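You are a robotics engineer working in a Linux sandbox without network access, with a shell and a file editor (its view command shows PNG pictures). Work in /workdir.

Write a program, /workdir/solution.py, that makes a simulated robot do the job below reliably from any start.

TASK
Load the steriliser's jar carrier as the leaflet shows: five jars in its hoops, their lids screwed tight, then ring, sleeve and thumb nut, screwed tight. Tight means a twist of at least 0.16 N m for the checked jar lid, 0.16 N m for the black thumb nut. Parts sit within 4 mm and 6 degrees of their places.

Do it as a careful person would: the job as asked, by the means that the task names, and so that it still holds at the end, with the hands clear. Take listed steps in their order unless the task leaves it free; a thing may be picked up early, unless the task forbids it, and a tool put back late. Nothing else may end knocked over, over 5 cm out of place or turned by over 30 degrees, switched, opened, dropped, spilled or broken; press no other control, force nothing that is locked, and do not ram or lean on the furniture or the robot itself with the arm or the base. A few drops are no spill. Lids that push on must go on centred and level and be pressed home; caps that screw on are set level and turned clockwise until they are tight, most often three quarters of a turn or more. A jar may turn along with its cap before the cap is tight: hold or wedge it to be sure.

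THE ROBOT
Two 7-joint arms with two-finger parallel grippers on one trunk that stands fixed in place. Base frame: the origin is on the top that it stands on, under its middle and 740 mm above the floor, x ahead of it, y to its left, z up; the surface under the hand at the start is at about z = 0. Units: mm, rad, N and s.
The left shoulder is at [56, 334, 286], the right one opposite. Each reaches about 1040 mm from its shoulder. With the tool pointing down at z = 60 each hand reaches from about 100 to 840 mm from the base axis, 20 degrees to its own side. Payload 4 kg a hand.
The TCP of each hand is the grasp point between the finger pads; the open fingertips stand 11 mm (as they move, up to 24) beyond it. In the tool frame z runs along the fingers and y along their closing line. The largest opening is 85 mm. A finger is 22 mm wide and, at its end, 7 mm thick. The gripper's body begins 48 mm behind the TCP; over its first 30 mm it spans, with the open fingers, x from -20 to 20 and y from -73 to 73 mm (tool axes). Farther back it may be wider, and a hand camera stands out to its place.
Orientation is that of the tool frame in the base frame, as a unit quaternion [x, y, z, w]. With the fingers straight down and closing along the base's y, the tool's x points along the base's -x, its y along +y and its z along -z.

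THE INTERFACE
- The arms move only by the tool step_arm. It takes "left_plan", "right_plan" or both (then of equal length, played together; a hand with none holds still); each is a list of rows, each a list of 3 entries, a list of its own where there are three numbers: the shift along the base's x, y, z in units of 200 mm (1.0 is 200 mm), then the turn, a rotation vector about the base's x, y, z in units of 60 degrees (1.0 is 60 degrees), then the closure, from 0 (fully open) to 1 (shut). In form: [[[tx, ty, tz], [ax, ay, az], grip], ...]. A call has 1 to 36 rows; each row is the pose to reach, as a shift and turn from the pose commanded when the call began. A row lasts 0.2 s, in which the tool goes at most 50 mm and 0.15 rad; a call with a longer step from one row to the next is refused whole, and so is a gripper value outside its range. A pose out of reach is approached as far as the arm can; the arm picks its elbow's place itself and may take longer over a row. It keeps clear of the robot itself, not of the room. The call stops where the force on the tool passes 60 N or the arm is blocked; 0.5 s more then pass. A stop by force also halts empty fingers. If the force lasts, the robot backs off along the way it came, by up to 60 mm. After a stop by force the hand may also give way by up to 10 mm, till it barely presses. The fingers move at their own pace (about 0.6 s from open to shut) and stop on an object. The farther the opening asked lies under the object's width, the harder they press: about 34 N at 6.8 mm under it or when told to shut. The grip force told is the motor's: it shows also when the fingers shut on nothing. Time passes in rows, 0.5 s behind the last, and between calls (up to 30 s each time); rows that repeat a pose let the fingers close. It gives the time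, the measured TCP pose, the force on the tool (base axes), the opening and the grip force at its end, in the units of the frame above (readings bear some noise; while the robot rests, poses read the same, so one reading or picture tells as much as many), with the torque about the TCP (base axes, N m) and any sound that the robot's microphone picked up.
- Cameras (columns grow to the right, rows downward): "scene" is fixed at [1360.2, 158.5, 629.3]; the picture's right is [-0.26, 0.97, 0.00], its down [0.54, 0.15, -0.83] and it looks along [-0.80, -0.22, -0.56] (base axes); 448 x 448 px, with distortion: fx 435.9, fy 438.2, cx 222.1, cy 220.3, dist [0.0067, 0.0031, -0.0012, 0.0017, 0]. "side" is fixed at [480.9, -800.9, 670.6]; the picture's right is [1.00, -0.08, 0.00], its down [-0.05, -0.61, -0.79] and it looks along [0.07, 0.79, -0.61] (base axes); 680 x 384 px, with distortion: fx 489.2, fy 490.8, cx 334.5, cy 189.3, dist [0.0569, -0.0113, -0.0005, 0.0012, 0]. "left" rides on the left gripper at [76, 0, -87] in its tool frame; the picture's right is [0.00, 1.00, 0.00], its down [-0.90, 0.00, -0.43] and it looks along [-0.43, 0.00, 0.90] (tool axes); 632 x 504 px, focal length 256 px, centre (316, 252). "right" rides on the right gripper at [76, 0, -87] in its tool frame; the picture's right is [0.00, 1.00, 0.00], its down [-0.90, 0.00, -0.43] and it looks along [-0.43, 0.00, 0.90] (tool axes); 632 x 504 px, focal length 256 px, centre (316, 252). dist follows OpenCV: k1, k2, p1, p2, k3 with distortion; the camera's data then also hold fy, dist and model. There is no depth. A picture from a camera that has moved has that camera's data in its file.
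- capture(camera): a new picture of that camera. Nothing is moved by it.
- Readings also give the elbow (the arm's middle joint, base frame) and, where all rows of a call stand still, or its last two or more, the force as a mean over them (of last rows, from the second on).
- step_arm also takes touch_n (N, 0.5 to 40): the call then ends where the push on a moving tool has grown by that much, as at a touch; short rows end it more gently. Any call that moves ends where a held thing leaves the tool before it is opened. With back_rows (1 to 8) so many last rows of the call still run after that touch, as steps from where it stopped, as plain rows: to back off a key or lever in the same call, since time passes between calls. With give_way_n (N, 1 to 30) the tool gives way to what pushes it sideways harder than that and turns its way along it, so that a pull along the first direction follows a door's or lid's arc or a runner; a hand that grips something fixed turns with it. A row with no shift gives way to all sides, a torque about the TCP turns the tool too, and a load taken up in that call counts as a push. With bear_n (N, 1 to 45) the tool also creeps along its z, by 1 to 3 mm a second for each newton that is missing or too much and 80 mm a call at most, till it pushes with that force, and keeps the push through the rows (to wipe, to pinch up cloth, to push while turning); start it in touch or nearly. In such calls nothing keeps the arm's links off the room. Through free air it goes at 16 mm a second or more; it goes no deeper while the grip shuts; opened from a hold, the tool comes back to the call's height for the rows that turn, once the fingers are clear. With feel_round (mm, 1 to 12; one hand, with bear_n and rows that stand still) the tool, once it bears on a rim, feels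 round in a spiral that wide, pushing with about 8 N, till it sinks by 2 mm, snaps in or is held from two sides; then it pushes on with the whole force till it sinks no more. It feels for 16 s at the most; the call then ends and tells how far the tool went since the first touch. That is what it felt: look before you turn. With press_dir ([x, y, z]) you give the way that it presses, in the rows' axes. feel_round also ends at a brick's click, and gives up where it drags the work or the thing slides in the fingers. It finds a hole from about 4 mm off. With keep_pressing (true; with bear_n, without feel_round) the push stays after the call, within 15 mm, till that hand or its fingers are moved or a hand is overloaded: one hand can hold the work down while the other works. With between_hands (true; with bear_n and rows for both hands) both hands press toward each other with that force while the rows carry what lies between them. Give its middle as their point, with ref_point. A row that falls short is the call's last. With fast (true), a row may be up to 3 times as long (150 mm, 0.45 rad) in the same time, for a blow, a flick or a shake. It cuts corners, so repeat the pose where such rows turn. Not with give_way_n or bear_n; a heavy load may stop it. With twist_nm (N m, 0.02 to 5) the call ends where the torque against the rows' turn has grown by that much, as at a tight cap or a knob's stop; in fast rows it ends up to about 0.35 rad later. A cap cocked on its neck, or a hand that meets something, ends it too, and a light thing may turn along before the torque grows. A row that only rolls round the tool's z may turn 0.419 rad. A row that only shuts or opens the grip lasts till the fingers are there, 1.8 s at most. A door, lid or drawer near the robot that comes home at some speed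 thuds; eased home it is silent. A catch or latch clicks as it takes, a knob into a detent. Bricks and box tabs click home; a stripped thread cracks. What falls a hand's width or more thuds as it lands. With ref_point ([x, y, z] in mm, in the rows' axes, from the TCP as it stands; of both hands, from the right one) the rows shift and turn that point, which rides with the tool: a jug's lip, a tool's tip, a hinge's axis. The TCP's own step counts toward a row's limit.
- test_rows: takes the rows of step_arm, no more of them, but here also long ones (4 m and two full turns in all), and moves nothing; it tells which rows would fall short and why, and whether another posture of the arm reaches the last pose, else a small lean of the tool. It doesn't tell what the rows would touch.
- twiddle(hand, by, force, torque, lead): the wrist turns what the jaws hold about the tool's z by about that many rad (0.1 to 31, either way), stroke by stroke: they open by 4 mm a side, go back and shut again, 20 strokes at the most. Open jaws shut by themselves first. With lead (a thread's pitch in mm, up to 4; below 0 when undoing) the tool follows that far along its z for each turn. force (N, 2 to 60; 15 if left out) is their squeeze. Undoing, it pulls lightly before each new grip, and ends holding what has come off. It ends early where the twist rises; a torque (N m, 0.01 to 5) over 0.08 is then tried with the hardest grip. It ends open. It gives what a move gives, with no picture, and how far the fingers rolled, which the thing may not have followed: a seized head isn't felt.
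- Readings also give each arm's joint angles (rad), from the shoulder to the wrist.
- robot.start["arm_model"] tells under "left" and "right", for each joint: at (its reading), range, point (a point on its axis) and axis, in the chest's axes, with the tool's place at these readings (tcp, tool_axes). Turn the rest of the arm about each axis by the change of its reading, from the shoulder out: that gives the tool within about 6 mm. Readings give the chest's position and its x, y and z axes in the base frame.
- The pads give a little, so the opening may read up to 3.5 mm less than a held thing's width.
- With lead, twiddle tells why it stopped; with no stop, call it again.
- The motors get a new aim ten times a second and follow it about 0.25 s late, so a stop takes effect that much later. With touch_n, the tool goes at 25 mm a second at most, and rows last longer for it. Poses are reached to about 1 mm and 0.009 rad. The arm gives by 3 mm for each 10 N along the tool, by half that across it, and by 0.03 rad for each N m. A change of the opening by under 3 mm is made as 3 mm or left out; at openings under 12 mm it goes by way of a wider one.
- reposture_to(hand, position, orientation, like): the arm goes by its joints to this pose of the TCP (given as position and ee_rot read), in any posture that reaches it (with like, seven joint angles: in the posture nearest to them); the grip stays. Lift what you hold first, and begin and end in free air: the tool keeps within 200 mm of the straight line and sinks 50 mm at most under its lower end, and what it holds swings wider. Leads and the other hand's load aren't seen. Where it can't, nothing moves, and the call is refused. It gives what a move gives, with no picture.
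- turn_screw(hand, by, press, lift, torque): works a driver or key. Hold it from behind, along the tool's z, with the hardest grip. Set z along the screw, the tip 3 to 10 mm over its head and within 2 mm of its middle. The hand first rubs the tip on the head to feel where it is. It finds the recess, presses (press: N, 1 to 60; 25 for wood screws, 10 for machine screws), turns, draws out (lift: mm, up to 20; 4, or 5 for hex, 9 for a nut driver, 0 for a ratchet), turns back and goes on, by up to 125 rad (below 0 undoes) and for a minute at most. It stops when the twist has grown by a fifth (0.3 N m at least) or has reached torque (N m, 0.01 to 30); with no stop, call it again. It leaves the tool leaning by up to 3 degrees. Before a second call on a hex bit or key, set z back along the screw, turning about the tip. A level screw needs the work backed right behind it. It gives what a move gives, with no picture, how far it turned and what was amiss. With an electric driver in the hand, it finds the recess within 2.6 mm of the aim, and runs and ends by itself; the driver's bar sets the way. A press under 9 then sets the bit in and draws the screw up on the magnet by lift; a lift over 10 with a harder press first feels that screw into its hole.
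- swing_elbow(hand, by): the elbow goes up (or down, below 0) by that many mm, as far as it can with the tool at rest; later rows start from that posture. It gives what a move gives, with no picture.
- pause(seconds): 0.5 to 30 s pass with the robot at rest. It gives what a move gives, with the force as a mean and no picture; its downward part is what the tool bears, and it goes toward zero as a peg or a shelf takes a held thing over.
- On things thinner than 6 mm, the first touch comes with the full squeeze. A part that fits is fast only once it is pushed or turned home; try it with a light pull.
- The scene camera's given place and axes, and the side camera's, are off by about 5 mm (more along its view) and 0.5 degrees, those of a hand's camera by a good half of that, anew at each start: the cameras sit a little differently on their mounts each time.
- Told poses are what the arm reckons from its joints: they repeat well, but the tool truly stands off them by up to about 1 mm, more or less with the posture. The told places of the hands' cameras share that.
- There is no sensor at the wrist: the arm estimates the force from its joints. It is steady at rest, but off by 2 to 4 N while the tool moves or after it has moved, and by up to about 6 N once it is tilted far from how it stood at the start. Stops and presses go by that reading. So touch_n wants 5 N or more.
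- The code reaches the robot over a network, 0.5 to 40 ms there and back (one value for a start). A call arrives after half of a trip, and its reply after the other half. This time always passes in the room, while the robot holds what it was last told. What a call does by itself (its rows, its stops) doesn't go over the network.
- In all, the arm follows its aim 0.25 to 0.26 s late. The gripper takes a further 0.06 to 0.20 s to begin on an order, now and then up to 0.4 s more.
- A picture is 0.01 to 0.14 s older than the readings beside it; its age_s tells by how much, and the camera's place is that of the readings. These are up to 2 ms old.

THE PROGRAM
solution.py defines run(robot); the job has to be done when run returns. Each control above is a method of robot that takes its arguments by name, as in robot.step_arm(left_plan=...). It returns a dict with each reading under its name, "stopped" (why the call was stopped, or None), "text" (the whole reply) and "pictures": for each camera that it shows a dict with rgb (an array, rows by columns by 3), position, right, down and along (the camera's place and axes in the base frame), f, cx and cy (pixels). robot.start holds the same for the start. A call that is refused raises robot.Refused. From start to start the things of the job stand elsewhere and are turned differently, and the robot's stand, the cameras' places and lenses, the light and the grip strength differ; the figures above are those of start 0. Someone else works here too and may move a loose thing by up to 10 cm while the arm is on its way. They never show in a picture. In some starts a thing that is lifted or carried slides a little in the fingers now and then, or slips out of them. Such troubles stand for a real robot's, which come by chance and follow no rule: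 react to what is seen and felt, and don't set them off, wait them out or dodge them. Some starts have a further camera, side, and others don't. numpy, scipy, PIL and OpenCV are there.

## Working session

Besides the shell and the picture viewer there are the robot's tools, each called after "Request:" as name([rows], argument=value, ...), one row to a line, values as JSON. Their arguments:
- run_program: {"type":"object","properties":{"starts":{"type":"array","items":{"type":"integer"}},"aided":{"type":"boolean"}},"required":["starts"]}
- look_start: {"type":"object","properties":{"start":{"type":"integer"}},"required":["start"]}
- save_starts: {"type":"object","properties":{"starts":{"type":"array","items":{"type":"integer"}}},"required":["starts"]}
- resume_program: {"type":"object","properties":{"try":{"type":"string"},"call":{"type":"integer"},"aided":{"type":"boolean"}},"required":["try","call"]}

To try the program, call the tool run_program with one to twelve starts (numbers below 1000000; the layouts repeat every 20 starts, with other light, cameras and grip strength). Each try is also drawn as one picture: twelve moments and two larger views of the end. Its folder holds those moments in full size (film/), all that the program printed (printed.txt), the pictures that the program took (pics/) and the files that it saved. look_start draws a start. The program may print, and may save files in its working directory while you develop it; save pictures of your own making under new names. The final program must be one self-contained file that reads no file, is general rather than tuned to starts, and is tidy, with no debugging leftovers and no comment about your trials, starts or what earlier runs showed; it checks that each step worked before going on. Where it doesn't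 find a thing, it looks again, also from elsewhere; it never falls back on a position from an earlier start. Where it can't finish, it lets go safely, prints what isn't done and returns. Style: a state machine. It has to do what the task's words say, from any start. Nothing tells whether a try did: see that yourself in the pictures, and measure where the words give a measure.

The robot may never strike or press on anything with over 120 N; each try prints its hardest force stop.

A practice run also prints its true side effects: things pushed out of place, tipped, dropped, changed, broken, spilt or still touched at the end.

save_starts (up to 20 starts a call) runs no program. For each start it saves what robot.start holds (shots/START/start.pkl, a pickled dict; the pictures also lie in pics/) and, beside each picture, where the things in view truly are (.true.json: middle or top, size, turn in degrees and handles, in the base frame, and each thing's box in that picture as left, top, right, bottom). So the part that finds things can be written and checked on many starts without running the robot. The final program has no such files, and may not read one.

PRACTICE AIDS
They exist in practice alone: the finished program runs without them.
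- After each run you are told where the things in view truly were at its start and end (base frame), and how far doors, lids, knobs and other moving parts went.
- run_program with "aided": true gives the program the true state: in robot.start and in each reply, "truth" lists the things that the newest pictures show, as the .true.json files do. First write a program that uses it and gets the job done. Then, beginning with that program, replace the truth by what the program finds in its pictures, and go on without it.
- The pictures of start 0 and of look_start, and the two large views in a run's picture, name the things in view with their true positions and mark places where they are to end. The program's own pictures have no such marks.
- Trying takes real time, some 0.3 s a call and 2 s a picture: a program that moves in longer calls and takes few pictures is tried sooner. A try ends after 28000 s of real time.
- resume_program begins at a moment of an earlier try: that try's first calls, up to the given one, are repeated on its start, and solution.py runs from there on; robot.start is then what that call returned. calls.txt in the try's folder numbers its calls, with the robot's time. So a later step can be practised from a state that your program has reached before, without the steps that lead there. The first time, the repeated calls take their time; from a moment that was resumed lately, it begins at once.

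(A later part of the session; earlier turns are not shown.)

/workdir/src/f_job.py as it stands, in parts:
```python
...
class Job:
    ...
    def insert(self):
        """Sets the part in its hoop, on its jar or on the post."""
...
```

```bash
cd /workdir && cat > dev/moved.py <<'EOF'
import json,sys,math
for d in sys.argv[1:]:
    R=json.load(open(d+'/rec.json')); out=[]
    for kind in 'leaflet','carrier','board':
        last=None
        for r in R:
            c=[(t['centre'][:2],t['yaw']) for t in r['truth'] if t['k']==kind]
            if not c: continue
            if last and (math.dist(c[0][0],last[0][0])>1.5 or abs(c[0][1]-last[0][1])>1.5): out.append('%s #%d..%d %s %s->%s'%(kind,last[1],r['n'],r['state'],last[0],c[0])); last=(c[0],r['n'])
            elif last: last=(last[0],r['n'])
            else: last=(c[0],r['n'])
    r=R[-1]; T=[t for x in R for t in x['truth'] if t['k']=='leaflet']
    if T and r['leaflet']:
        t=T[0]; dx,dy=r['leaflet'][0]-t['centre'][0],r['leaflet'][1]-t['centre'][1]; a=math.radians(t['yaw'])
        out.insert(0,'leaflet err along %.0f across %.0f yaw %.1f'%(dx*math.cos(a)+dy*math.sin(a),-dx*math.sin(a)+dy*math.cos(a),(math.degrees(r['leaflet'][2])-t['yaw']+180)%360-180))
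    print(d[5:],'; '.join(out))
EOF
python3 dev/moved.py runs/027_*
```

```text
027_start60 leaflet err along 1 across 0 yaw -0.1; leaflet #552..576 hold_jar ([275.0, 186.0], 42.0)->([272.0, 190.0], 43.0); carrier #18..20 survey ([463.0, -10.0], 45.0)->([436.0, 4.0], 44.0)
027_start61 leaflet err along -1 across -1 yaw 0.3; leaflet #868..891 survey ([308.0, 216.0], 50.0)->([308.0, 219.0], 51.0); leaflet #948..973 survey ([308.0, 219.0], 51.0)->([310.0, 219.0], 50.0)
027_start62 leaflet err along 2 across -1 yaw -0.1
027_start66 leaflet err along 1 across 0 yaw -0.3
027_start68 leaflet err along 0 across -1 yaw 0.3; leaflet #491..516 hold_jar ([323.0, 213.0], 45.0)->([317.0, 220.0], 47.0)
027_start69 leaflet err along 0 across 1 yaw 0.5; leaflet #416..442 hold_jar ([281.0, -245.0], 135.0)->([278.0, -249.0], 135.0); leaflet #444..477 hold_jar ([278.0, -249.0], 135.0)->([277.0, -252.0], 134.0)
027_start70 leaflet err along -0 across -1 yaw 0.4; leaflet #444..453 hold_jar ([286.0, 215.0], 46.0)->([284.0, 216.0], 47.0)
027_start71 leaflet err along 0 across -1 yaw 0.2; leaflet #395..402 hold_jar ([252.0, 195.0], 43.0)->([250.0, 196.0], 43.0)
027_start73 leaflet err along 1 across -0 yaw -0.4; carrier #64..75 survey ([485.0, -30.0], 90.0)->([499.0, -39.0], 70.0)
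027_start77 leaflet err along -0 across -0 yaw -0.1; carrier #18..20 survey ([522.0, 23.0], -137.0)->([481.0, 69.0], -136.0)
```

```bash
cd /workdir; ls; ls runs | tail -15; wc -l src/*.py; cat dev/mk.sh
```

```text
dev
pics
runs
shots
solution.py
src
start0
v
026_start49
026_start50
026_start51
026_start53
026_start57
027_start60
027_start61
027_start62
027_start66
027_start68
027_start69
027_start70
027_start71
027_start73
027_start77
   162 src/a_geom.py
   549 src/b_world.py
   201 src/c_view.py
   450 src/d_find.py
   329 src/e_plan.py
   475 src/f_job.py
  2166 total
#!/bin/bash
cd /workdir; cat src/*.py dev/log.py $@ > solution.py; python3 -m pyflakes solution.py 2>/dev/null | head; python3 -c "import ast;ast.parse(open('/workdir/solution.py').read())"; wc -l solution.py
```

```bash
cd /workdir; cat src/a_geom.py src/b_world.py
```

```text
import itertools
import math

import cv2
import numpy as np
from scipy import ndimage, sparse
from scipy.optimize import least_squares
from scipy.sparse.csgraph import dijkstra
from scipy.spatial.transform import Rotation

# ---------------------------------------------------------------- geometry

UP = np.array([0.0, 0.0, 1.0])
FINGERS_DOWN = np.diag([-1.0, 1.0, -1.0])
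LENS = np.array([76.0, 0.0, -87.0])
LENS_AXES = np.array([[0, -0.9022, -0.4313], [1, 0, 0], [0, -0.4313, 0.9022]])


def vec(*values):
    return np.array(values, float)


def unit(v):
    return np.asarray(v, float) / max(np.linalg.norm(v), 1e-12)


def norm(v):
    return float(np.linalg.norm(v))


def rot(rotvec):
    return Rotation.from_rotvec(rotvec).as_matrix()


def rotvec(matrix):
    return Rotation.from_matrix(matrix).as_rotvec()


def heading(angle):
    return vec(math.cos(angle), math.sin(angle), 0)


def bearing(v):
    return math.atan2(v[1], v[0])


def wrap(angle):
    return (angle + np.pi) % (2 * np.pi) - np.pi


def at_height(p, z):
    return vec(p[0], p[1], z)


def gap(a, b):
    """Distance between two places as seen from above."""
    return math.hypot(a[0] - b[0], a[1] - b[1])


def angle_between(a, b):
    return math.acos(float(np.clip(unit(a) @ unit(b), -1, 1)))


def swing(a, b):
    """The smallest rotation that takes direction a to direction b."""
    axis = np.cross(a, b)
    if norm(axis) < 1e-9:
        return np.eye(3) if np.dot(a, b) > 0 else rot(np.pi * across(a)[0])
    return rot(unit(axis) * angle_between(a, b))


def across(axis):
    """Two unit vectors at right angles to an axis and to each other."""
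    u = unit(np.cross(axis, UP if abs(unit(axis)[2]) < 0.9 else vec(0, -1, 0)))
    return u, np.cross(unit(axis), u)


def tool(yaw, pitch=0.0):
    """Fingers down with the camera looking along yaw; pitch lifts the fingertips that way."""
    return rot(yaw * UP) @ rot(vec(0, -pitch, 0)) @ FINGERS_DOWN


def skew(v):
    return np.array([[0, -v[2], v[1]], [v[2], 0, -v[0]], [-v[1], v[0], 0]], float)


class Chain:
    """Kinematics of one seven-joint arm, for many postures at once."""

    def __init__(self, model, chest):
        self.low, self.high = np.array(model["range"]).T
        self.axes = np.array([unit(a) for a in model["axis"]])
        self.points = np.array(model["point"]) + chest
        self.tcp = np.array(model["tcp"]) + chest
        self.frame = Rotation.from_matrix(np.array(model["tool_axes"]).T).as_matrix()
        p, R, points, axes = self.forward(-np.array(model["at"]))
        self.tcp, self.frame, self.points, self.axes = p[0], R[0], points[0], axes[0]
        self.shoulder = at_height(self.points[0], self.points[1][2])
        self.upper, self.fore = np.diff(self.points[[1, 3, 5], 2])
        self.hand = self.tcp[2] - self.points[5][2]
        self.signs = np.sign(self.axes.sum(1))

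    def forward(self, q):
        """Tool place and axes, and a point and direction on each joint's axis."""
        q = np.atleast_2d(q)
        R, t = np.tile(np.eye(3), (len(q), 1, 1)), np.zeros((len(q), 3))
        points, axes = np.empty((len(q), 7, 3)), np.empty((len(q), 7, 3))
        sin, cos = np.sin(q)[:, :, None, None], np.cos(q)[:, :, None, None]
        for i in range(7):
            points[:, i], axes[:, i] = R @ self.points[i] + t, R @ self.axes[i]
            K = skew(self.axes[i])
            R = R @ (np.eye(3) + sin[:, i] * K + (1 - cos[:, i]) * (K @ K))
            t = points[:, i] - R @ self.points[i]
        return R @ self.tcp + t, R @ self.frame, points, axes

    def refine(self, q, p, R, rounds=8):
        """The postures nearest to q that reach the pose, and which of them truly do."""
        q = np.atleast_2d(q).copy()
        for i in range(rounds + 1):
            tcp, frame, points, axes = self.forward(q)
            turn = Rotation.from_matrix(R @ frame.transpose(0, 2, 1)).as_rotvec()
            miss = np.hstack([(p - tcp) / 300, turn])
            good = np.abs(miss).max(1) < 2e-4
            if good.all() or i == rounds:
                break
            J = np.concatenate([np.cross(axes, tcp[:, None] - points) / 300, axes], axis=2)
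            step = (J @ np.linalg.solve(J.transpose(0, 2, 1) @ J + 1e-5 * np.eye(6), miss[..., None]))[..., 0]
            q += step * np.minimum(1, 0.5 / np.maximum(np.abs(step).max(1, keepdims=True), 1e-9))
        return q, good

    def slack(self, q):
        """How far the nearest joint is from its end."""
        return np.minimum(q - self.low, self.high - q).min(-1)

    def postures(self, p, R, swivels=np.radians(np.arange(-90, 91, 15))):
        """Postures that reach the pose, with the elbow swung to several places."""
        reach = p - self.hand * R[:, 2] - self.shoulder
        d = norm(reach)
        if not 235 < d < self.upper + self.fore - 4:
            return np.empty((0, 7))
        line = reach / d
        high = unit(UP - line[2] * line)
        along = (d * d + self.upper ** 2 - self.fore ** 2) / (2 * d)
        out = math.sqrt(self.upper ** 2 - along ** 2)
        upper = (along * line + out * (np.cos(swivels)[:, None] * high
                                       + np.sin(swivels)[:, None] * np.cross(line, high))) / self.upper
        fore = (reach - self.upper * upper) / self.fore
        hinge = np.cross(upper, fore)
        hinge /= np.linalg.norm(hinge, axis=1, keepdims=True)
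        first = euler_zyz(np.stack([np.cross(hinge, upper), hinge, upper], axis=2))
        last = euler_zyz(np.stack([np.cross(hinge, fore), hinge, fore], axis=1) @ R @ self.frame.T)
        bend = np.arccos(np.clip((upper * fore).sum(1), -1, 1))
        q = np.column_stack([first, bend, last])
        leaning_back = q * vec(1, -1, 1, 1, 1, 1, 1) + vec(np.pi, 0, np.pi, 0, 0, 0, 0)
        q = np.where((np.abs(q[:, 2]) > 2.4)[:, None], leaning_back, q)
        q, good = self.refine(wrap(q * self.signs), p, R)
        return q[good & (self.slack(q) > 0.04)]


def euler_zyz(R):
    return np.column_stack([np.arctan2(R[:, 1, 2], R[:, 0, 2]), np.arccos(np.clip(R[:, 2, 2], -1, 1)),
                            np.arctan2(R[:, 2, 1], -R[:, 2, 0])])


# ---------------------------------------------------------------- the things and the room they take

SIZES = {"jar": (27.0, 66.0), "lid": (26.0, 10.5), "ring": (74.0, 22.0), "sleeve": (10.0, 40.0), "nut": (16.0, 17.0)}
COUNTS = {"jar": 5, "lid": 5, "ring": 1, "sleeve": 1, "nut": 1}
HUB_RADIUS, RING_THICKNESS = 11.0, 3.0
BOARD_TOP, BOARD_HALF = 12.0, vec(345, 170)
PLATE_TOP, PLATE_RADIUS = 20.4, 103.0
HOOP_TOP, HOOP_RADIUS, HOOP_CIRCLE = 48.0, 33.0, 66.0
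POST_TOP, POST_RADIUS = 171.0, 4.0
SEATS = {"jar": PLATE_TOP, "lid": 80.3, "ring": 88.3, "sleeve": 110.3, "nut": 159.0}
ENTRIES = {"jar": HOOP_TOP, "lid": 86.4, "ring": POST_TOP, "sleeve": POST_TOP, "nut": POST_TOP}
SCREWED_DOWN = {"lid": 77.8, "nut": 150.6}
LEAFLET_SIZE = vec(420, 193, 265)
EASY_REACH, TABLE_SIDE, SHELF_TOP = 695.0, 625.0, 385.0
FIFTH = 2 * np.pi / 5


class Trouble(Exception):
    """A step did not work out."""


class Thing:
    """A round part: its middle, its axis (foot to top), its turn about the vertical and its slot in the carrier."""

    def __init__(self, kind, centre, axis=UP, spin=0.0, slot=None):
        self.kind, self.centre, self.axis, self.spin = kind, np.array(centre, float), unit(axis), spin
        self.radius, self.height = SIZES[kind]
        self.slot, self.screwed, self.tight = slot, False, False

    def __repr__(self):
        return "%s at (%.1f, %.1f, %.1f), tilted %.0f deg" % (self.kind, *self.centre, math.degrees(self.tilt))

    @property
    def fitted(self):
        return self.slot is not None

    @property
    def flat(self):
        return self.kind in ("lid", "nut", "ring")

    @property
    def tilt(self):
        return angle_between(self.axis, UP)

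    @property
    def look(self):
        return "lying " + self.kind if self.tilt > 1.1 and self.kind in ("jar", "sleeve") else self.kind

    @property
    def top(self):
        return self.centre + self.axis * self.height / 2

    @property
    def foot(self):
        return self.centre - self.axis * self.height / 2

    @property
    def grip_width(self):
        return 2 * (HUB_RADIUS if self.kind == "ring" else self.radius)

    def moved(self, R, shift):
        spin = bearing(swing(UP, R @ self.axis).T @ R @ swing(UP, self.axis) @ heading(self.spin))
        return Thing(self.kind, R @ self.centre + shift, R @ self.axis, spin)

    def held_from(self, pose):
        """The same thing in the frame of a tool pose."""
        return self.moved(pose[1].T, -pose[1].T @ pose[0])

    def adopt(self, other):
        self.centre, self.axis, self.spin = other.centre, other.axis, other.spin

    def cylinders(self):
        if self.kind != "ring":
            return [(self.centre, self.axis, self.radius, self.height / 2)]
        return [(self.centre, self.axis, HUB_RADIUS, self.height / 2),
                (self.foot + self.axis * RING_THICKNESS / 2, self.axis, self.radius, RING_THICKNESS / 2)]

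    def shell(self):
        """Points on the outside, for clearance checks."""
        rims = [circle(c + a * h * end, a, r, 12 if r < 40 else 30)
                for c, a, r, h in self.cylinders() for end in ((-1, 0, 1) if h > 10 else (-1, 1))]
        return np.vstack(rims + [self.foot[None]])


def circle(centre, axis, radius, count):
    u, v = across(axis)
    t = np.arange(count)[:, None] * 2 * np.pi / count
    return centre + radius * (np.cos(t) * u + np.sin(t) * v)


class Flat:
    """The place and turn of something that stands level: carrier, board or leaflet."""

    def __init__(self, x, y, yaw):
        self.centre, self.yaw = vec(x, y, 0), float(yaw)

    def __repr__(self):
        return "(%.1f, %.1f), turned %.1f deg" % (*self.centre[:2], math.degrees(self.yaw))

    def to_base(self, local):
        return np.asarray(local) @ rot(self.yaw * UP).T + self.centre

    def to_local(self, points):
        return (np.asarray(points) - self.centre) @ rot(self.yaw * UP)


def box_distance(local, half):
    d = np.abs(local) - half
    return np.linalg.norm(np.maximum(d, 0), axis=-1) + np.minimum(d.max(-1), 0)


class World:
    """What is known of the table."""

    def __init__(self):
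        self.things = []
        self.carrier = self.board = self.leaflet = None
        self.pegs = []

    def of(self, kind, fitted=None):
        return [t for t in self.things if t.kind == kind and fitted in (None, t.fitted)]

    def fitted(self):
        return [t for t in self.things if t.fitted]

    def in_slot(self, kind, slot):
        return next((t for t in self.of(kind) if t.slot == slot), None)

    def free_slots(self, kind):
        return [slot for slot in range(COUNTS[kind]) if self.in_slot(kind, slot) is None]

    def hoop(self, slot):
        return self.carrier.centre + HOOP_CIRCLE * heading(self.carrier.yaw + slot * FIFTH)

    def seat(self, kind, slot):
        """A part as it stands when it has just been set in its slot."""
        place = self.hoop(slot) if kind in ("jar", "lid") else self.carrier.centre
        if kind == "lid" and self.in_slot("jar", slot):
            place = self.in_slot("jar", slot).centre
        return Thing(kind, at_height(place, SEATS[kind] + SIZES[kind][1] / 2), UP, self.carrier.yaw, slot)

    def move_carrier(self, carrier):
        """Takes a new place of the carrier over, for the parts in it as well."""
        old = self.carrier or carrier
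        self.carrier = Flat(*carrier.centre[:2], old.yaw + wrap(5 * (carrier.yaw - old.yaw)) / 5)
        R = rot((self.carrier.yaw - old.yaw) * UP)
        for thing in self.fitted():
            thing.adopt(thing.moved(R, carrier.centre - R @ old.centre))

    def ring_turn(self, ring):
        """How far the ring's spokes are turned from the hoops."""
        return wrap(5 * (ring.spin - self.carrier.yaw)) / 5

    def within_board(self, p):
        """How far a place lies inside the board's edge; below zero outside."""
        return -float(box_distance(self.board.to_local(p)[:2], BOARD_HALF))

    def floor(self, p):
        return BOARD_TOP if self.within_board(p) > 0 else 0.0

    def distance(self, points, skip=()):
        """Distance of points from the nearest thing; skip may name things, "floor" and "carrier"."""
        shapes = [(vec(-90, 0, 330), unit(vec(-0.3, 0, 1)), 75, 400), (vec(0, 0, 45), UP, 75, 45)]
        shapes += [c for t in self.things if t not in skip for c in t.cylinders()]
        shapes += [(at_height(peg, 19), UP, 5, 7) for peg in self.pegs]
        if self.carrier is not None and "carrier" not in skip:
            standing = [(self.carrier.centre, PLATE_RADIUS, PLATE_TOP), (self.carrier.centre, POST_RADIUS, POST_TOP)]
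            standing += [(self.hoop(slot), HOOP_RADIUS, HOOP_TOP) for slot in range(COUNTS["jar"])]
            shapes += [(at_height(place, top / 2), UP, radius, top / 2) for place, radius, top in standing]
        centres, axes, radii, halves = (np.array(column) for column in zip(*shapes))
        flat = points.reshape(-1, 3)
        along = flat @ axes.T - (centres * axes).sum(1)
        square = (flat ** 2).sum(1)[:, None] - 2 * flat @ centres.T + (centres ** 2).sum(1)
        side, end = np.sqrt(np.maximum(square - along ** 2, 0)) - radii, np.abs(along) - halves
        d = np.where((side > 0) & (end > 0), np.sqrt(side ** 2 + end ** 2), np.maximum(side, end)).min(1)
        d = np.minimum(d, np.maximum(TABLE_SIDE - np.abs(flat[:, 1]), flat[:, 2] - SHELF_TOP))
        if "floor" not in skip:
            d = np.minimum(d, flat[:, 2])
            if self.board is not None:
                d = np.minimum(d, box_distance(self.board.to_local(flat), vec(*BOARD_HALF, BOARD_TOP)))
        return np.minimum(d, self.leaflet_distance(flat)).reshape(points.shape[:-1])

    def relief(self, places, reach, skip=()):
        """Height of the highest thing within reach of each place."""
        places = np.pad(places[..., :2], [(0, 0)] * (places.ndim - 1) + [(0, 1)])
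        discs = [(vec(60, 330, 0), 65, 400), (vec(60, -330, 0), 65, 400), (vec(0, 0, 0), 90, 400),
                 (self.carrier.centre, PLATE_RADIUS, HOOP_TOP), (self.carrier.centre, POST_RADIUS, POST_TOP)]
        discs += [(peg, 5, 26) for peg in self.pegs]
        for centre, axis, radius, half in [c for t in self.things if t not in skip for c in t.cylinders()]:
            lean = math.hypot(*axis[:2])
            discs.append((centre, math.hypot(radius, half * lean), centre[2] + half * abs(axis[2]) + radius * lean))
        height = np.where(box_distance(self.board.to_local(places)[..., :2], BOARD_HALF) < reach, BOARD_TOP, 0.0)
        for centre, radius, top in discs:
            near = np.linalg.norm(places[..., :2] - centre[:2], axis=-1) < radius + reach
            height = np.where(near, np.maximum(height, top), height)
        near = box_distance(self.leaflet.to_local(places)[..., :2], LEAFLET_SIZE[:2] / 2) < reach + 25
        return np.where(near, LEAFLET_SIZE[2], height)
< truncated lines 362-416 >
...  half += [(27 * math.cos(a), 27 * math.sin(a), -108, 13) for a in np.radians([22, 67, 112, 157])]
    middle = [(82, 0, -99, 20), (52, 0, -114, 11), (58, 0, -153, 25)]
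    middle += [(0, 0, z, 41) for z in (-135, -170, -205, -240, -275)]
    return np.vstack([half, np.array(half) * vec(1, -1, 1, 1), middle])


def link_spheres(points):
    """Centres and radii of spheres that cover the links, from the foot to the wrist."""
    shoulder, elbow, wrist = points[:, 1], points[:, 3], points[:, 5]
    foot = points[:, 0] * vec(1, 1, 0)
    centres = [foot + UP * z for z in (25, 70, 115, 160, 205)] + [shoulder]
    centres += [shoulder + (elbow - shoulder) * k / 7 for k in range(1, 8)]
    centres += [elbow + (wrist - elbow) * k / 6 for k in range(1, 7)]
    radii = vec(58, 58, 56, 56, 62, 80, 70, 60, 54, 54, 58, 66, 76, 64, 54, 48, 48, 52, 60)
    return np.stack(centres, axis=1), radii


def between(start, end, count):
    """Evenly spaced poses after start, up to end."""
    turn = rotvec(end[1] @ start[1].T)
    return [(start[0] + (end[0] - start[0]) * k / count, rot(turn * k / count) @ start[1])
            for k in range(1, count + 1)]


def steps_between(start, end, shift, turn):
    return int(max(norm(end[0] - start[0]) / shift, norm(rotvec(end[1] @ start[1].T)) / turn)) + 1


class Rig:
    """The robot with its newest reading."""

    def __init__(self, robot, world):
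        self.robot, self.world, self.reading = robot, world, robot.start
        self.hands = [Hand(self, "left"), Hand(self, "right")]

    def call(self, name, **arguments):
        try:
            reply = getattr(self.robot, name)(**arguments)
        except self.robot.Refused as refusal:
            raise Trouble("%s was refused: %s" % (name, refusal))
        self.reading = {**self.reading, **reply}
        return reply


class Hand:
    """One arm: where it can go without touching anything, and moving it there."""

    def __init__(self, rig, side):
        self.rig, self.world, self.side = rig, rig.world, side
        self.chain = Chain(rig.reading["arm_model"][side], np.array(rig.reading["chest position"]))
        self.aim, self.asked = self.pose, self.opening
        self.load = self.held = None
        self.mount = np.zeros(6)
        way = 1 if side == "left" else -1
        self.parked = min(self.chain.postures(vec(300, 500 * way, 410), tool(-0.6 * way)), key=lambda q: abs(q[2]))
        self.random = np.random.default_rng(0)

    def read(self, name):
        return np.array(self.rig.reading["%s_%s" % (self.side, name)], float)

    @property
    def pose(self):
        return self.read("position"), Rotation.from_quat(self.read("ee_rot")).as_matrix()

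    @property
    def joints(self):
        return self.read("joint angles")

    @property
    def opening(self):
        return float(self.read("gripper_width"))

    def twist_about(self, place):
        """The torque on the tool about the vertical through a place."""
        return float((self.read("torque") + np.cross((self.pose[0] - place) / 1000, self.read("wrist_force")))[2])

    @property
    def carried(self):
        return self.held.moved(self.pose[1], self.pose[0])

    def take(self, thing):
        """Notes that the fingers have closed on a thing, which centres it between them."""
        self.load, self.held = thing, thing.held_from(self.pose)
        spin = self.carried.spin
        self.held.centre[1], self.held.axis = 0, unit(self.held.axis * (1, 0, 1))
        self.held = Thing(thing.kind, self.carried.centre, self.carried.axis, spin).held_from(self.pose)

    def grips(self, thing):
        """Whether the fingers press on something as wide as this thing."""
        return self.read("gripper_force") > 10 and -8 < self.opening - thing.grip_width < 4

    def look(self):
        return View(self.rig.call("capture", camera=self.side)["pictures"][self.side], self.mount, self.opening)

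    @property
    def other(self):
        return next(hand for hand in self.rig.hands if hand is not self)

    def spheres(self, q, opening=None):
        p, R, points, _ = self.chain.forward(q)
        hand = hand_spheres(self.opening if opening is None else opening)
        links, radii = link_spheres(points)
        return p[:, None] + hand[:, :3] @ R.transpose(0, 2, 1), hand[:, 3], links, radii

    def link_room(self, q, beside=None):
        """Room from the arm's links to the things and to the robot itself, the other arm being parked or beside."""
        hand, hand_radii, links, radii = self.spheres(q)
        room = (self.world.distance(links[:, 6:]) - radii[6:]).min(1)
        big = hand_radii >= 15
        moving, moving_radii = np.hstack([links[:, 6:], hand[:, big]]), np.r_[radii[6:], hand_radii[big]]
        own = np.linalg.norm(moving[:, 11:, None] - links[:, None, :8], axis=-1) - moving_radii[11:, None] - radii[:8]
        theirs, _, their_links, _ = self.other.spheres(self.other.parked if beside is None else beside)
        fixed = np.vstack([their_links[0], theirs[0, big]])
        fixed_radii = np.r_[radii[:6] - 10, radii[6:] + 25, hand_radii[big] + 25]
        apart = np.linalg.norm(moving[:, :, None] - fixed, axis=-1) - moving_radii[:, None] - fixed_radii
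        return np.minimum(room, np.minimum(own.min((1, 2)) + 10, apart.min((1, 2))))

    def travel_room(self, q):
        """Room of the whole arm with its load."""
        p, R, _, _ = self.chain.forward(q)
        hand = hand_spheres(self.opening)
        if self.load is not None:
            hand = np.vstack([hand, np.pad(self.held.shell(), ((0, 0), (0, 1)))])
        points = p[:, None] + hand[:, :3] @ R.transpose(0, 2, 1)
        room = (self.world.distance(points, [self.load]) - hand[:, 3]).min(1)
        return np.minimum(room, self.link_room(q, self.other.joints))

    def follow(self, q, poses, spare=1.0):
        """Of postures at the first pose, those that get along straight lines through the others with some spare."""
        start = q = q[self.link_room(q) > 2 + 5 * spare] if len(q) else q
        slack = self.chain.slack(q)
        for a, b in zip(poses, poses[1:]):
            for p, R in between(a, b, steps_between(a, b, 60, 0.5)):
                if not len(q):
                    break
                q, good = self.chain.refine(q, p, R)
                good &= (self.chain.slack(q) > 0.05 + 0.07 * spare) & (q[:, 3] > 0.25 + 0.2 * spare)
                good &= self.link_room(q) > 2 + 5 * spare
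                start, q, slack = start[good], q[good], np.minimum(slack, self.chain.slack(q))[good]
        return start, slack

    def posture_for(self, poses, origin=None):
        """The best posture from which to go through these poses, and its cost; None where there is none."""
        q, slack = self.follow(self.chain.postures(*poses[0]), poses)
        if not len(q):
            return None, math.inf
        origin = self.joints if origin is None else origin
        change = np.abs(q - origin)
        cost = (change.max(1) + 0.15 * change.sum(1) + 0.8 * np.abs(q[:, 2]) + 6 * np.maximum(0.3 - slack, 0)
                + 3 * np.maximum(0.7 - q[:, 3], 0) + np.maximum(50 - self.link_room(q), 0) / 25)
        return q[cost.argmin()], float(cost.min())

    def trace(self, poses, **stops):
        """Passes through poses, one in each row; tells whether a stop that was asked for ended that."""
        grip = float(np.clip(1 - self.asked / FULL_OPENING, 0, 1))
        for first in range(0, len(poses), 36):
            part, (p, R) = poses[first:first + 36], self.aim
            rows = [[((q - p) / 200).tolist(), (rotvec(S @ R.T) / (np.pi / 3)).tolist(), grip] for q, S in part]
            stopped = self.rig.call("step_arm", **{self.side + "_plan": rows}, **stops)["stopped"]
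            if not stops and not stopped and not self.is_at(part[-1]):
                self.rig.call("pause", seconds=1.0)
            missed = not stops and not self.is_at(part[-1])
            self.aim = self.pose if stopped or missed or "bear_n" in stops else part[-1]
            if missed or stopped and (not stops or self.load is not None and "left the tool" in stopped):
                raise Trouble("the %s hand did not get where it was sent (%s)" % (self.side, stopped))
            if stopped:
                return True
        return False

    def is_at(self, pose):
        return norm(self.pose[0] - pose[0]) < 3.5 and norm(rotvec(self.pose[1] @ pose[1].T)) < 0.04

    def line(self, p=None, R=None, opening=None, pace=45.0, turn=0.14, dwell=0, **stops):
        goal = (self.aim[0] if p is None else np.array(p, float), self.aim[1] if R is None else R)
        self.asked = self.asked if opening is None else float(np.clip(opening, 0, FULL_OPENING))
        return self.trace(between(self.aim, goal, steps_between(self.aim, goal, pace, turn)) + [goal] * dwell, **stops)

    def set_opening(self, opening):
        self.line(opening=opening, dwell=1, twist_nm=2)

    def reach(self, pose):
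        """Brings the open fingers round a thing, and stops if they meet it."""
        if self.line(*pose, pace=8, touch_n=10) and norm(self.pose[0] - pose[0]) > 3:
            raise Trouble("the %s fingers met something on their way" % self.side)

    def grip(self, thing):
        self.set_opening(thing.grip_width - SQUEEZE)
        if not self.grips(thing):
            raise Trouble("the %s fingers did not close on the %s" % (self.side, thing.kind))

    def let_go(self, back=RETREAT):
        """Opens the fingers and draws them back along themselves, and off the post if they are round that."""
        if self.read("gripper_force") > 5:
            self.set_opening(self.opening + 11)
        self.load = None
        p = self.aim[0] - back * self.aim[1][:, 2]
        if self.world.carrier is not None and gap(p, self.world.carrier.centre) < 25:
            p[2] = max(p[2], POST_TOP + 44)
        if self.line(p, pace=30, twist_nm=2):
            self.line(p, pace=30, twist_nm=2)

    def free_between(self, a, b, room):
        """Whether the way keeps the wanted room, or near its two ends at least the room that there is."""
        count = int(np.abs(b - a).max() / 0.12 + np.abs(b - a)[:4].max() / 0.03) + 2
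        q = np.linspace(a, b, count)
        moved = np.linalg.norm(self.chain.forward(q)[0][:, None] - room[0], axis=-1)
        needed = np.minimum(room[2], (room[1] + 0.025 * min(room[2], 6) * moved).min(1))
        return all((self.travel_room(q[i::4]) >= needed[i::4]).all() for i in range(min(4, count)))

    def raised(self, q, lift):
        """A posture like q with the hand higher, or as much of that as the arm allows."""
        p, R, _, _ = self.chain.forward(q)
        up, good = self.chain.refine(q, p[0] + UP * lift, R[0], 14)
        if good[0] and self.chain.slack(up)[0] > 0.08 and up[0, 3] > 0.25:
            return up[0]
        return q - vec(0, np.sign(q[1]) * lift / max(gap(p[0], self.chain.shoulder), 300), 0, 0, 0, 0, 0)

    def route(self, goal, margin):
        """Postures to pass on a free way to the goal posture."""
        start = self.joints
        ends = np.array([start, goal])
        room = (self.chain.forward(ends)[0], self.travel_room(ends) - (1 if margin > 2 else 5), margin)
        if room[1][1] < -4 * (margin <= 2):
            return None

        def shortened(way):
            kept = [way[0]]
            for here, after in zip(way[1:], way[2:]):
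                if not self.free_between(kept[-1], after, room):
                    kept.append(here)
            return kept[1:] + [goal]

        if self.free_between(start, goal, room):
            return [goal]
        heights = room[0][:, 2]
        for level in sorted(set(heights.max() + vec(0, 45, 100)) | {240, 300, 370, 440}):
            tops = [self.raised(q, level - z) if level > z + 10 else q for q, z in zip((start, goal), heights)]
            way = [start, *tops, goal]
            if all(a is b or self.free_between(a, b, room) for a, b in zip(way, way[1:])):
                return shortened(way)
        way = self.explored(start, goal, room)
        return way and shortened(way)

    def explored(self, start, goal, room):
        """A way found by growing short free steps at random from both ends until they can be joined, or None."""
        trees = [[[q]] + [[q, up] for up in (self.raised(q, lift) for lift in (40, 120, 240))
                          if self.free_between(q, up, room)] for q in (start, goal)]
        for k in range(400):
            own, other = trees[k % 2], trees[1 - k % 2]
            aim = (start + goal) / 2 + self.random.normal(size=7) * vec(0.9, 0.6, 0.9, 0.6, 0.8, 0.7, 1)
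            way = min(own, key=lambda way: norm(way[-1] - aim))
            q = way[-1] + 0.5 * unit(aim - way[-1])
            if self.chain.slack(q) > 0.1 and q[3] > 0.3 and self.free_between(way[-1], q, room):
                own.append(way + [q])
                rest = min(other, key=lambda way: norm(way[-1] - q))
                if self.free_between(q, rest[-1], room):
                    return (own[-1] + rest[::-1])[::-1 if k % 2 else 1]
        return None

    def travel(self, goal):
        """Goes to a posture through free air, in pieces short enough to be followed as planned."""
        way = self.route(goal, 25) or self.route(goal, 14) or self.route(goal, 6) or self.route(goal, 1)
        if way is None:
            raise Trouble("the %s arm has no free way" % self.side)
        for q in way:
            start = self.joints
            if np.abs(q - start).max() < 0.01:
                continue
            for piece in np.linspace(start, q, self.pieces(start, q) + 1)[1:]:
                p, R, _, _ = self.chain.forward(piece)
                stopped = self.rig.call("reposture_to", hand=self.side, position=p[0].tolist(), like=piece.tolist(),
                                        orientation=Rotation.from_matrix(R[0]).as_quat().tolist())["stopped"]
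                self.aim = (p[0], R[0])
                if stopped or norm(self.pose[0] - p[0]) > 4:
                    self.aim = self.pose
                    raise Trouble("the %s arm was held up on its way (%s)" % (self.side, stopped))

    def pieces(self, a, b):
        for count in range(1, 6):
            path = self.chain.forward(np.linspace(a, b, 8 * count + 1))[0]
            parts = [path[8 * i:8 * i + 9] for i in range(count)]
            if all(np.linalg.norm(part - np.linspace(part[0], part[-1], 9), axis=1).max() < 130
                   and part[:, 2].min() > min(part[0, 2], part[-1, 2]) - 30 for part in parts):
                return count
        return 6

    def park(self):
        if norm(self.pose[0] - self.chain.forward(self.parked)[0][0]) > 10:
            self.travel(self.parked)

    def go(self, poses):
        """Goes to the first of these poses in a posture from which the others can be reached."""
        q, _ = self.posture_for(poses)
        if q is None:
            raise Trouble("the %s hand cannot reach there" % self.side)
        self.travel(q)
```

```bash
cd /workdir; cat src/c_view.py
```

```text
# ---------------------------------------------------------------- pictures

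def blur(image, sigma):
    return cv2.GaussianBlur(image, (0, 0), sigma)


def sample(image, u, v):
    """The image's values at two-dimensional arrays of columns and rows; zero outside."""
    u, v = np.asarray(u, np.float32), np.asarray(v, np.float32)
    return np.concatenate([cv2.remap(image, u[i:i + 30000], v[i:i + 30000], cv2.INTER_LINEAR)
                           for i in range(0, len(u), 30000)])


class View:
    """A picture of a hand's camera; mount is that camera's offset from its told place."""

    def __init__(self, picture, mount, opening):
        self.rgb, self.mount, self.opening = np.asarray(picture["rgb"], np.float32), mount, opening
        self.told = np.array(picture["position"], float), Rotation.from_matrix(
            np.array([picture[axis] for axis in ("right", "down", "along")]).T).as_matrix()
        self.focal, self.middle = float(picture["f"]), (float(picture["cx"]) - 0.5, float(picture["cy"]) - 0.5)
        self.edge_maps = {}
        self.clear = self.beside_fingers()

    def camera(self, mount=None):
        mount = self.mount if mount is None else mount
        return self.told[0] + self.told[1] @ mount[:3], self.told[1] @ rot(mount[3:])

    def pixels(self, local):
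        return local[..., :2] / np.maximum(local[..., 2:], 5) * self.focal + self.middle

    def project(self, points, mount=None):
        place, axes = self.camera(mount)
        return self.pixels((points - place) @ axes)

    def shows(self, point):
        return sample(self.clear, *self.project(point)[:, None, None])[0, 0] > 0.5

    def on_level(self, pixels, z):
        """Where the rays through these pixels meet the level z."""
        place, axes = self.camera()
        rays = np.concatenate([(pixels - self.middle) / self.focal, np.ones_like(pixels[..., :1])], -1) @ axes.T
        return place + rays * (z - place[2]) / np.minimum(rays[..., 2:], -1e-3)

    def fill(self, image, pixels, value):
        cv2.fillConvexPoly(image, cv2.convexHull(np.clip(pixels, -4000, 4000).round().astype(np.int32)), value)

    def beside_fingers(self):
        """One where the picture shows something else than the gripper."""
        clear = np.ones(self.rgb.shape[:2], np.float32)
        y, tip = self.opening / 2, fingertip(self.opening)
        pad = [(x, y + out, tip - back) for x in (-11.5, 11.5) for out, back in ((0, 0), (8, 0), (0, 40), (15, 38))]
        link = [(x, *yz) for x in (-20, 20) for yz in ((y + 2, tip - 40), (y + 16, tip - 38), (y + 34, tip - 52),
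                                                       (4, -80), (72, -80))]
        for part in pad, link:
            for mirror in vec(1, 1, 1), vec(1, -1, 1):
                local = (np.array(part) * mirror - LENS) @ LENS_AXES - self.mount[:3]
                self.fill(clear, self.pixels(local @ rot(self.mount[3:])), 0)
        clear[int(0.84 * len(clear)):] = 0
        return cv2.erode(clear, np.ones((5, 5)), borderValue=0)

    def beside(self, things):
        """One where the picture shows neither the gripper nor one of these things."""
        seen, (lens, axes) = self.clear.copy(), self.camera()
        for thing in things:
            centre, axis, radius, half = thing.cylinders()[0]
            rims = np.vstack([circle(centre + end * half * axis, axis, radius + 1, 16) for end in (-1, 1)])
            if ((rims - lens) @ axes[:, 2]).min() > 20:
                self.fill(seen, self.project(rims), 0)
        return seen

    def edges(self, scale):
        """Slopes of light, redness and yellowness, and the run of edges, relative to the contrast round about."""
        scale = scale or (1.4 if self.told[0][2] > 295 else 2.8)
        if scale not in self.edge_maps:
            red, green, blue = np.moveaxis(blur(self.rgb, scale), -1, 0)
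            light = (red + green + blue) / 3
            slopes = [np.gradient(layer)[::-1] for layer in (light, (red - green) / (light + 25),
                                                             (green - blue) / (light + 25))]
            slopes[0] = [slope / (light + 25) for slope in slopes[0]]
            maps, faint = [], (0.012 / scale) ** 2
            for x, y in slopes:
                contrast = np.sqrt(blur(x * x + y * y, 2.5 * scale) + faint)
                maps += [x / contrast, y / contrast]
            x, y = np.moveaxis(slopes, 1, 0)
            contrast = blur((x * x + y * y).sum(0), 2.5 * scale) + 3 * faint
            maps += [(x * x - y * y).sum(0) / contrast / 2, (x * y).sum(0) / contrast]
            self.edge_maps[scale] = np.dstack(maps[:4]), np.dstack(maps[4:])
        return self.edge_maps[scale]

    def along_edges(self, points, tangents, scale, seen):
        """The four kinds of edge across short pieces of line (camera axes first), and their length in sight."""
        depth = np.maximum(points[2], 20)
        x, y = points[0] / depth, points[1] / depth
        nx, ny = tangents[1] - y * tangents[2], x * tangents[2] - tangents[0]
        length = np.sqrt(nx * nx + ny * ny) + 1e-6
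        nx, ny = nx / length, ny / length
        u, v = x * self.focal + self.middle[0], y * self.focal + self.middle[1]
        a, b = (sample(maps, u, v) for maps in self.edges(scale))
        found = (a[..., 0] * nx + a[..., 1] * ny, a[..., 2] * nx + a[..., 3] * ny, b[..., 0] * nx + b[..., 1] * ny,
                 b[..., 2] * (nx * nx - ny * ny) + b[..., 3] * 2 * nx * ny)
        return found, sample(seen, u, v) * length * self.focal / depth * (points[2] > 20)

    def from_above(self, centre, half, step, hiding):
        """Brightness and validity of the picture, laid out on a level square."""
        offsets = np.arange(-half, half + step / 2, step)
        places = centre + np.stack(np.meshgrid(offsets, offsets, [0.0]), -1)[:, :, 0]
        u, v = np.moveaxis(self.project(places), -1, 0)
        return sample(self.rgb, u, v).mean(-1), sample(self.beside(hiding), u, v)


def climb(score, start, spread, rounds=14, count=160, seed=0):
    """Finds the highest score near start by sampling ever more closely round the best tries."""
    random, best, spread = np.random.default_rng(seed), np.array(start, float), np.array(spread, float)
    middle, shape = best, np.diag(spread)
    for _ in range(rounds):
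        tries = np.vstack([best, middle, middle + random.normal(size=(count, len(best))) @ shape])
        values = score(tries)
        elite = tries[np.argsort(-values)[:count // 8]]
        best, middle = elite[0], elite.mean(0)
        covariance = 0.8 * np.cov(elite.T) + 0.2 * shape.T @ shape + np.diag((0.004 * spread) ** 2)
        shape = np.linalg.cholesky(covariance).T
    return best, float(values.max())


# ---------------------------------------------------------------- the carrier, known by the holes in its plate

HOLES = np.array([(22 + 13.5 * k) * heading((j + k % 2 / 2) * FIFTH / (2 + k)) + UP * PLATE_TOP
                  for k in range(6) for j in range(10 + 5 * k)])


def dark_spots(view, centre, half, step, hiding=()):
    """How much each place at the plate's level looks like one of its holes, and whether it is in sight."""
    grey, seen = view.from_above(at_height(centre, PLATE_TOP), half, step, hiding)
    grey = np.log(grey + 12)
    spots = blur(grey, 4.5 / step) - blur(grey, 1.6 / step)
    seen = (blur(seen, 3 / step) > 0.9).astype(np.float32)
    return spots * seen / np.sqrt(blur(spots ** 2 * seen, 8 / step) + 0.03 ** 2), seen


def hole_places(tries):
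    """The holes, as complex numbers, for tries of x, y and yaw."""
    return (tries[:, :1] + 1j * tries[:, 1:2]) + np.exp(1j * tries[:, 2:]) * (HOLES[:, 0] + 1j * HOLES[:, 1])


def match_holes(view, guess, reach, turn, hiding=()):
    """The carrier near a guess in one view, how surely it is there, and the pixels of the holes seen."""
    half = PLATE_RADIUS + reach + 15
    spots, seen = dark_spots(view, guess.centre, half, 1.0, hiding)

    def score(tries):
        at = hole_places(tries) + half * (1 + 1j)
        return sample(spots, at.real, at.imag).sum(1) / np.sqrt(sample(seen, at.real, at.imag).sum(1) + 10)

    shifts = np.arange(-reach, reach + 0.1, 2.0)
    tries = np.stack(np.meshgrid(shifts, shifts, guess.yaw + np.arange(-turn, turn, 0.03)), -1).reshape(-1, 3)
    best, sureness = climb(score, tries[score(tries).argmax()], (1, 1, 0.015), 7, 64)
    at = hole_places(best[None])[0] + half * (1 + 1j)
    window = (np.arange(-3, 4) + 1j * np.arange(-3, 4)[:, None]).ravel()
    window = window[np.abs(window) < 3.5]
    for _ in range(4):
        weight = np.maximum(sample(spots, (at[:, None] + window).real, (at[:, None] + window).imag), 0) ** 2
        at = at + weight @ window / (weight.sum(1) + 1e-6)
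    found = np.flatnonzero(weight.max(1) > 2.5)
    places = np.column_stack([at.real - half, at.imag - half, np.full(len(at), PLATE_TOP)]) + guess.centre
    return Flat(*(guess.centre[:2] + best[:2]), best[2]), sureness, (found, view.project(places[found]))


def carriers_in(view, centre, half):
    """The likeliest places of the carrier in a wide square."""
    offsets = np.hypot(*np.meshgrid(*[np.arange(-104, 105, 2.0)] * 2))
    rings = np.cos(2 * np.pi * (offsets - 22) / 13.5) * (np.abs(offsets - 55.75) < 40.5)
    fit = cv2.filter2D(dark_spots(view, centre, half, 2.0)[0], -1, rings, borderType=cv2.BORDER_CONSTANT)
    for _ in range(3):
        row, column = np.unravel_index(fit.argmax(), fit.shape)
        cv2.circle(fit, (int(column), int(row)), 4, 0, -1)
        yield match_holes(view, Flat(centre[0] + 2 * column - half, centre[1] + 2 * row - half, 0), 4, FIFTH / 2)[:2]


def calibrate(views, carrier):
    """Corrects the mount of one hand's camera by its views of the carrier; gives the carrier as it sees it."""
    matches = [(view, *match_holes(view, carrier, 18, 0.05)) for view in views]
    matches = [(view, *holes) for view, _, sureness, holes in matches if sureness > 9]
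    if len(matches) < 2:
        raise Trouble("the carrier's holes could not be made out")

    def misses(x):
        holes, slack = Flat(*x[6:9]).to_base(HOLES), x[9:].reshape(-1, 3)
        errors = [(view.project(holes[found] + off, x[:6]) - pixels).ravel()
                  for (view, found, pixels), off in zip(matches, slack)]
        errors = np.r_[np.concatenate(errors) / 0.4, slack.ravel() / 0.2]
        return np.r_[errors / (1 + errors ** 2 / 2) ** 0.25, x[:3] / vec(1.6, 1.6, 3.4), x[3:6] / 0.004]

    x = least_squares(misses, np.r_[views[0].mount, carrier.centre[:2], carrier.yaw, np.zeros(3 * len(matches))],
                      x_scale="jac", max_nfev=40).x
    views[0].mount[:] = x[:6]
    for view in views:
        view.clear = view.beside_fingers()
    return Flat(*x[6:9])
```

```bash
cd /workdir; sed -n 195,260p src/b_world.py
```

```text
        for centre, radius, top in discs:
            near = np.linalg.norm(places[..., :2] - centre[:2], axis=-1) < radius + reach
            height = np.where(near, np.maximum(height, top), height)
        near = box_distance(self.leaflet.to_local(places)[..., :2], LEAFLET_SIZE[:2] / 2) < reach + 25
        return np.where(near, LEAFLET_SIZE[2], height)

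    def low_way(self, start, goal, reach, skip, shoulder, cell=10.0):
        """A way, as seen from above, that keeps over low ground, over the board and within an arm's reach."""
        low = np.minimum(start, goal)[:2] - 260
        count = ((np.maximum(start, goal)[:2] + 260 - low) / cell).astype(int)
        places = low + cell * np.stack(np.indices(count), axis=-1)
        inside = -box_distance(self.board.to_local(np.pad(places, ((0, 0), (0, 0), (0, 1))))[..., :2], BOARD_HALF)
        toll = 1 + np.clip(1 - inside / 50, 0, 3) + np.maximum(self.relief(places, reach + 7, skip) - 14, 0) / 6
        farthest = max(EASY_REACH, gap(start, shoulder), gap(goal, shoulder))
        toll += np.maximum(np.linalg.norm(places - shoulder[:2], axis=-1) - farthest, 0)
        index = np.arange(toll.size).reshape(toll.shape)[2:-2, 2:-2].ravel()
        hops = [(0, 1), (1, 0), (1, 1), (1, -1), (1, 2), (1, -2), (2, 1), (2, -1)]
        ends = np.concatenate([index + i * count[1] + j for i, j in hops])
        lengths = np.repeat([math.hypot(*hop) for hop in hops], len(index))
        index = np.tile(index, len(hops))
        graph = sparse.csr_matrix((lengths * (toll.flat[index] + toll.flat[ends]), (index, ends)), (toll.size,) * 2)
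        first, last = (np.ravel_multi_index(np.round((p[:2] - low) / cell).astype(int), count) for p in (start, goal))
        before = dijkstra(graph, False, first, return_predecessors=True)[1]
        nodes = [last]
        while nodes[-1] != first:
            nodes.append(before[nodes[-1]])
        way = np.vstack([start[:2], places.reshape(-1, 2)[nodes[-2:0:-1]], goal[:2]])
        way[1:-1] = ndimage.uniform_filter1d(way, 3, axis=0)[1:-1]
        return way

    def leaflet_distance(self, points):
        """The leaflet leans back towards its +y; until it is found it may be anywhere."""
        _, depth, height = LEAFLET_SIZE
        if self.leaflet is None:
            return points[:, 2] - height + 10
        local = self.leaflet.to_local(points) - UP * height / 2
        face = local @ unit(vec(0, -height, depth))
        return np.maximum(box_distance(local, LEAFLET_SIZE / 2), face) - 6


# ---------------------------------------------------------------- the arms

FULL_OPENING, SQUEEZE, RETREAT = 85.0, 8.0, 55.0


def fingertip(opening):
    """How far the fingertips stand beyond the TCP."""
    return float(np.interp(opening, [0, 20, 32, 52, 60, 72, 85], [24, 24, 23.3, 20.5, 18.7, 15.4, 11]))


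def hand_spheres(opening):
    """Spheres (x, y, z, radius) in the tool frame that cover the gripper."""
    y, tip, shut = opening / 2, fingertip(opening), 1 - opening / FULL_OPENING
    half = [(x, y + out, tip - back, 0) for x in (-11, 0, 11)
            for out, back in ((0, 0), (7, 0), (0, 12), (12, 10), (0, 25), (13, 24), (0, 38), (14, 38))]
    outer = np.linspace(vec(y + 24, tip - 54), vec(62 - 7 * shut ** 2, -88 + 23 * shut), 4)
    inner = np.linspace(vec(y + 8, tip - 48), vec(13, -82), 4)
    half += [(x, a, b, 10) for x in (-8, 8) for a, b in np.vstack([outer, inner])]
    half += [(0, 10, -66, 18), (0, 28, -82, 20), (-42, 4, -92, 15), (-42, 4, -110, 15), (58, 24, -153, 25)]
    half += [(27 * math.cos(a), 27 * math.sin(a), -108, 13) for a in np.radians([22, 67, 112, 157])]
    middle = [(82, 0, -99, 20), (52, 0, -114, 11), (58, 0, -153, 25)]
    middle += [(0, 0, z, 41) for z in (-135, -170, -205, -240, -275)]
    return np.vstack([half, np.array(half) * vec(1, -1, 1, 1), middle])


def link_spheres(points):
```

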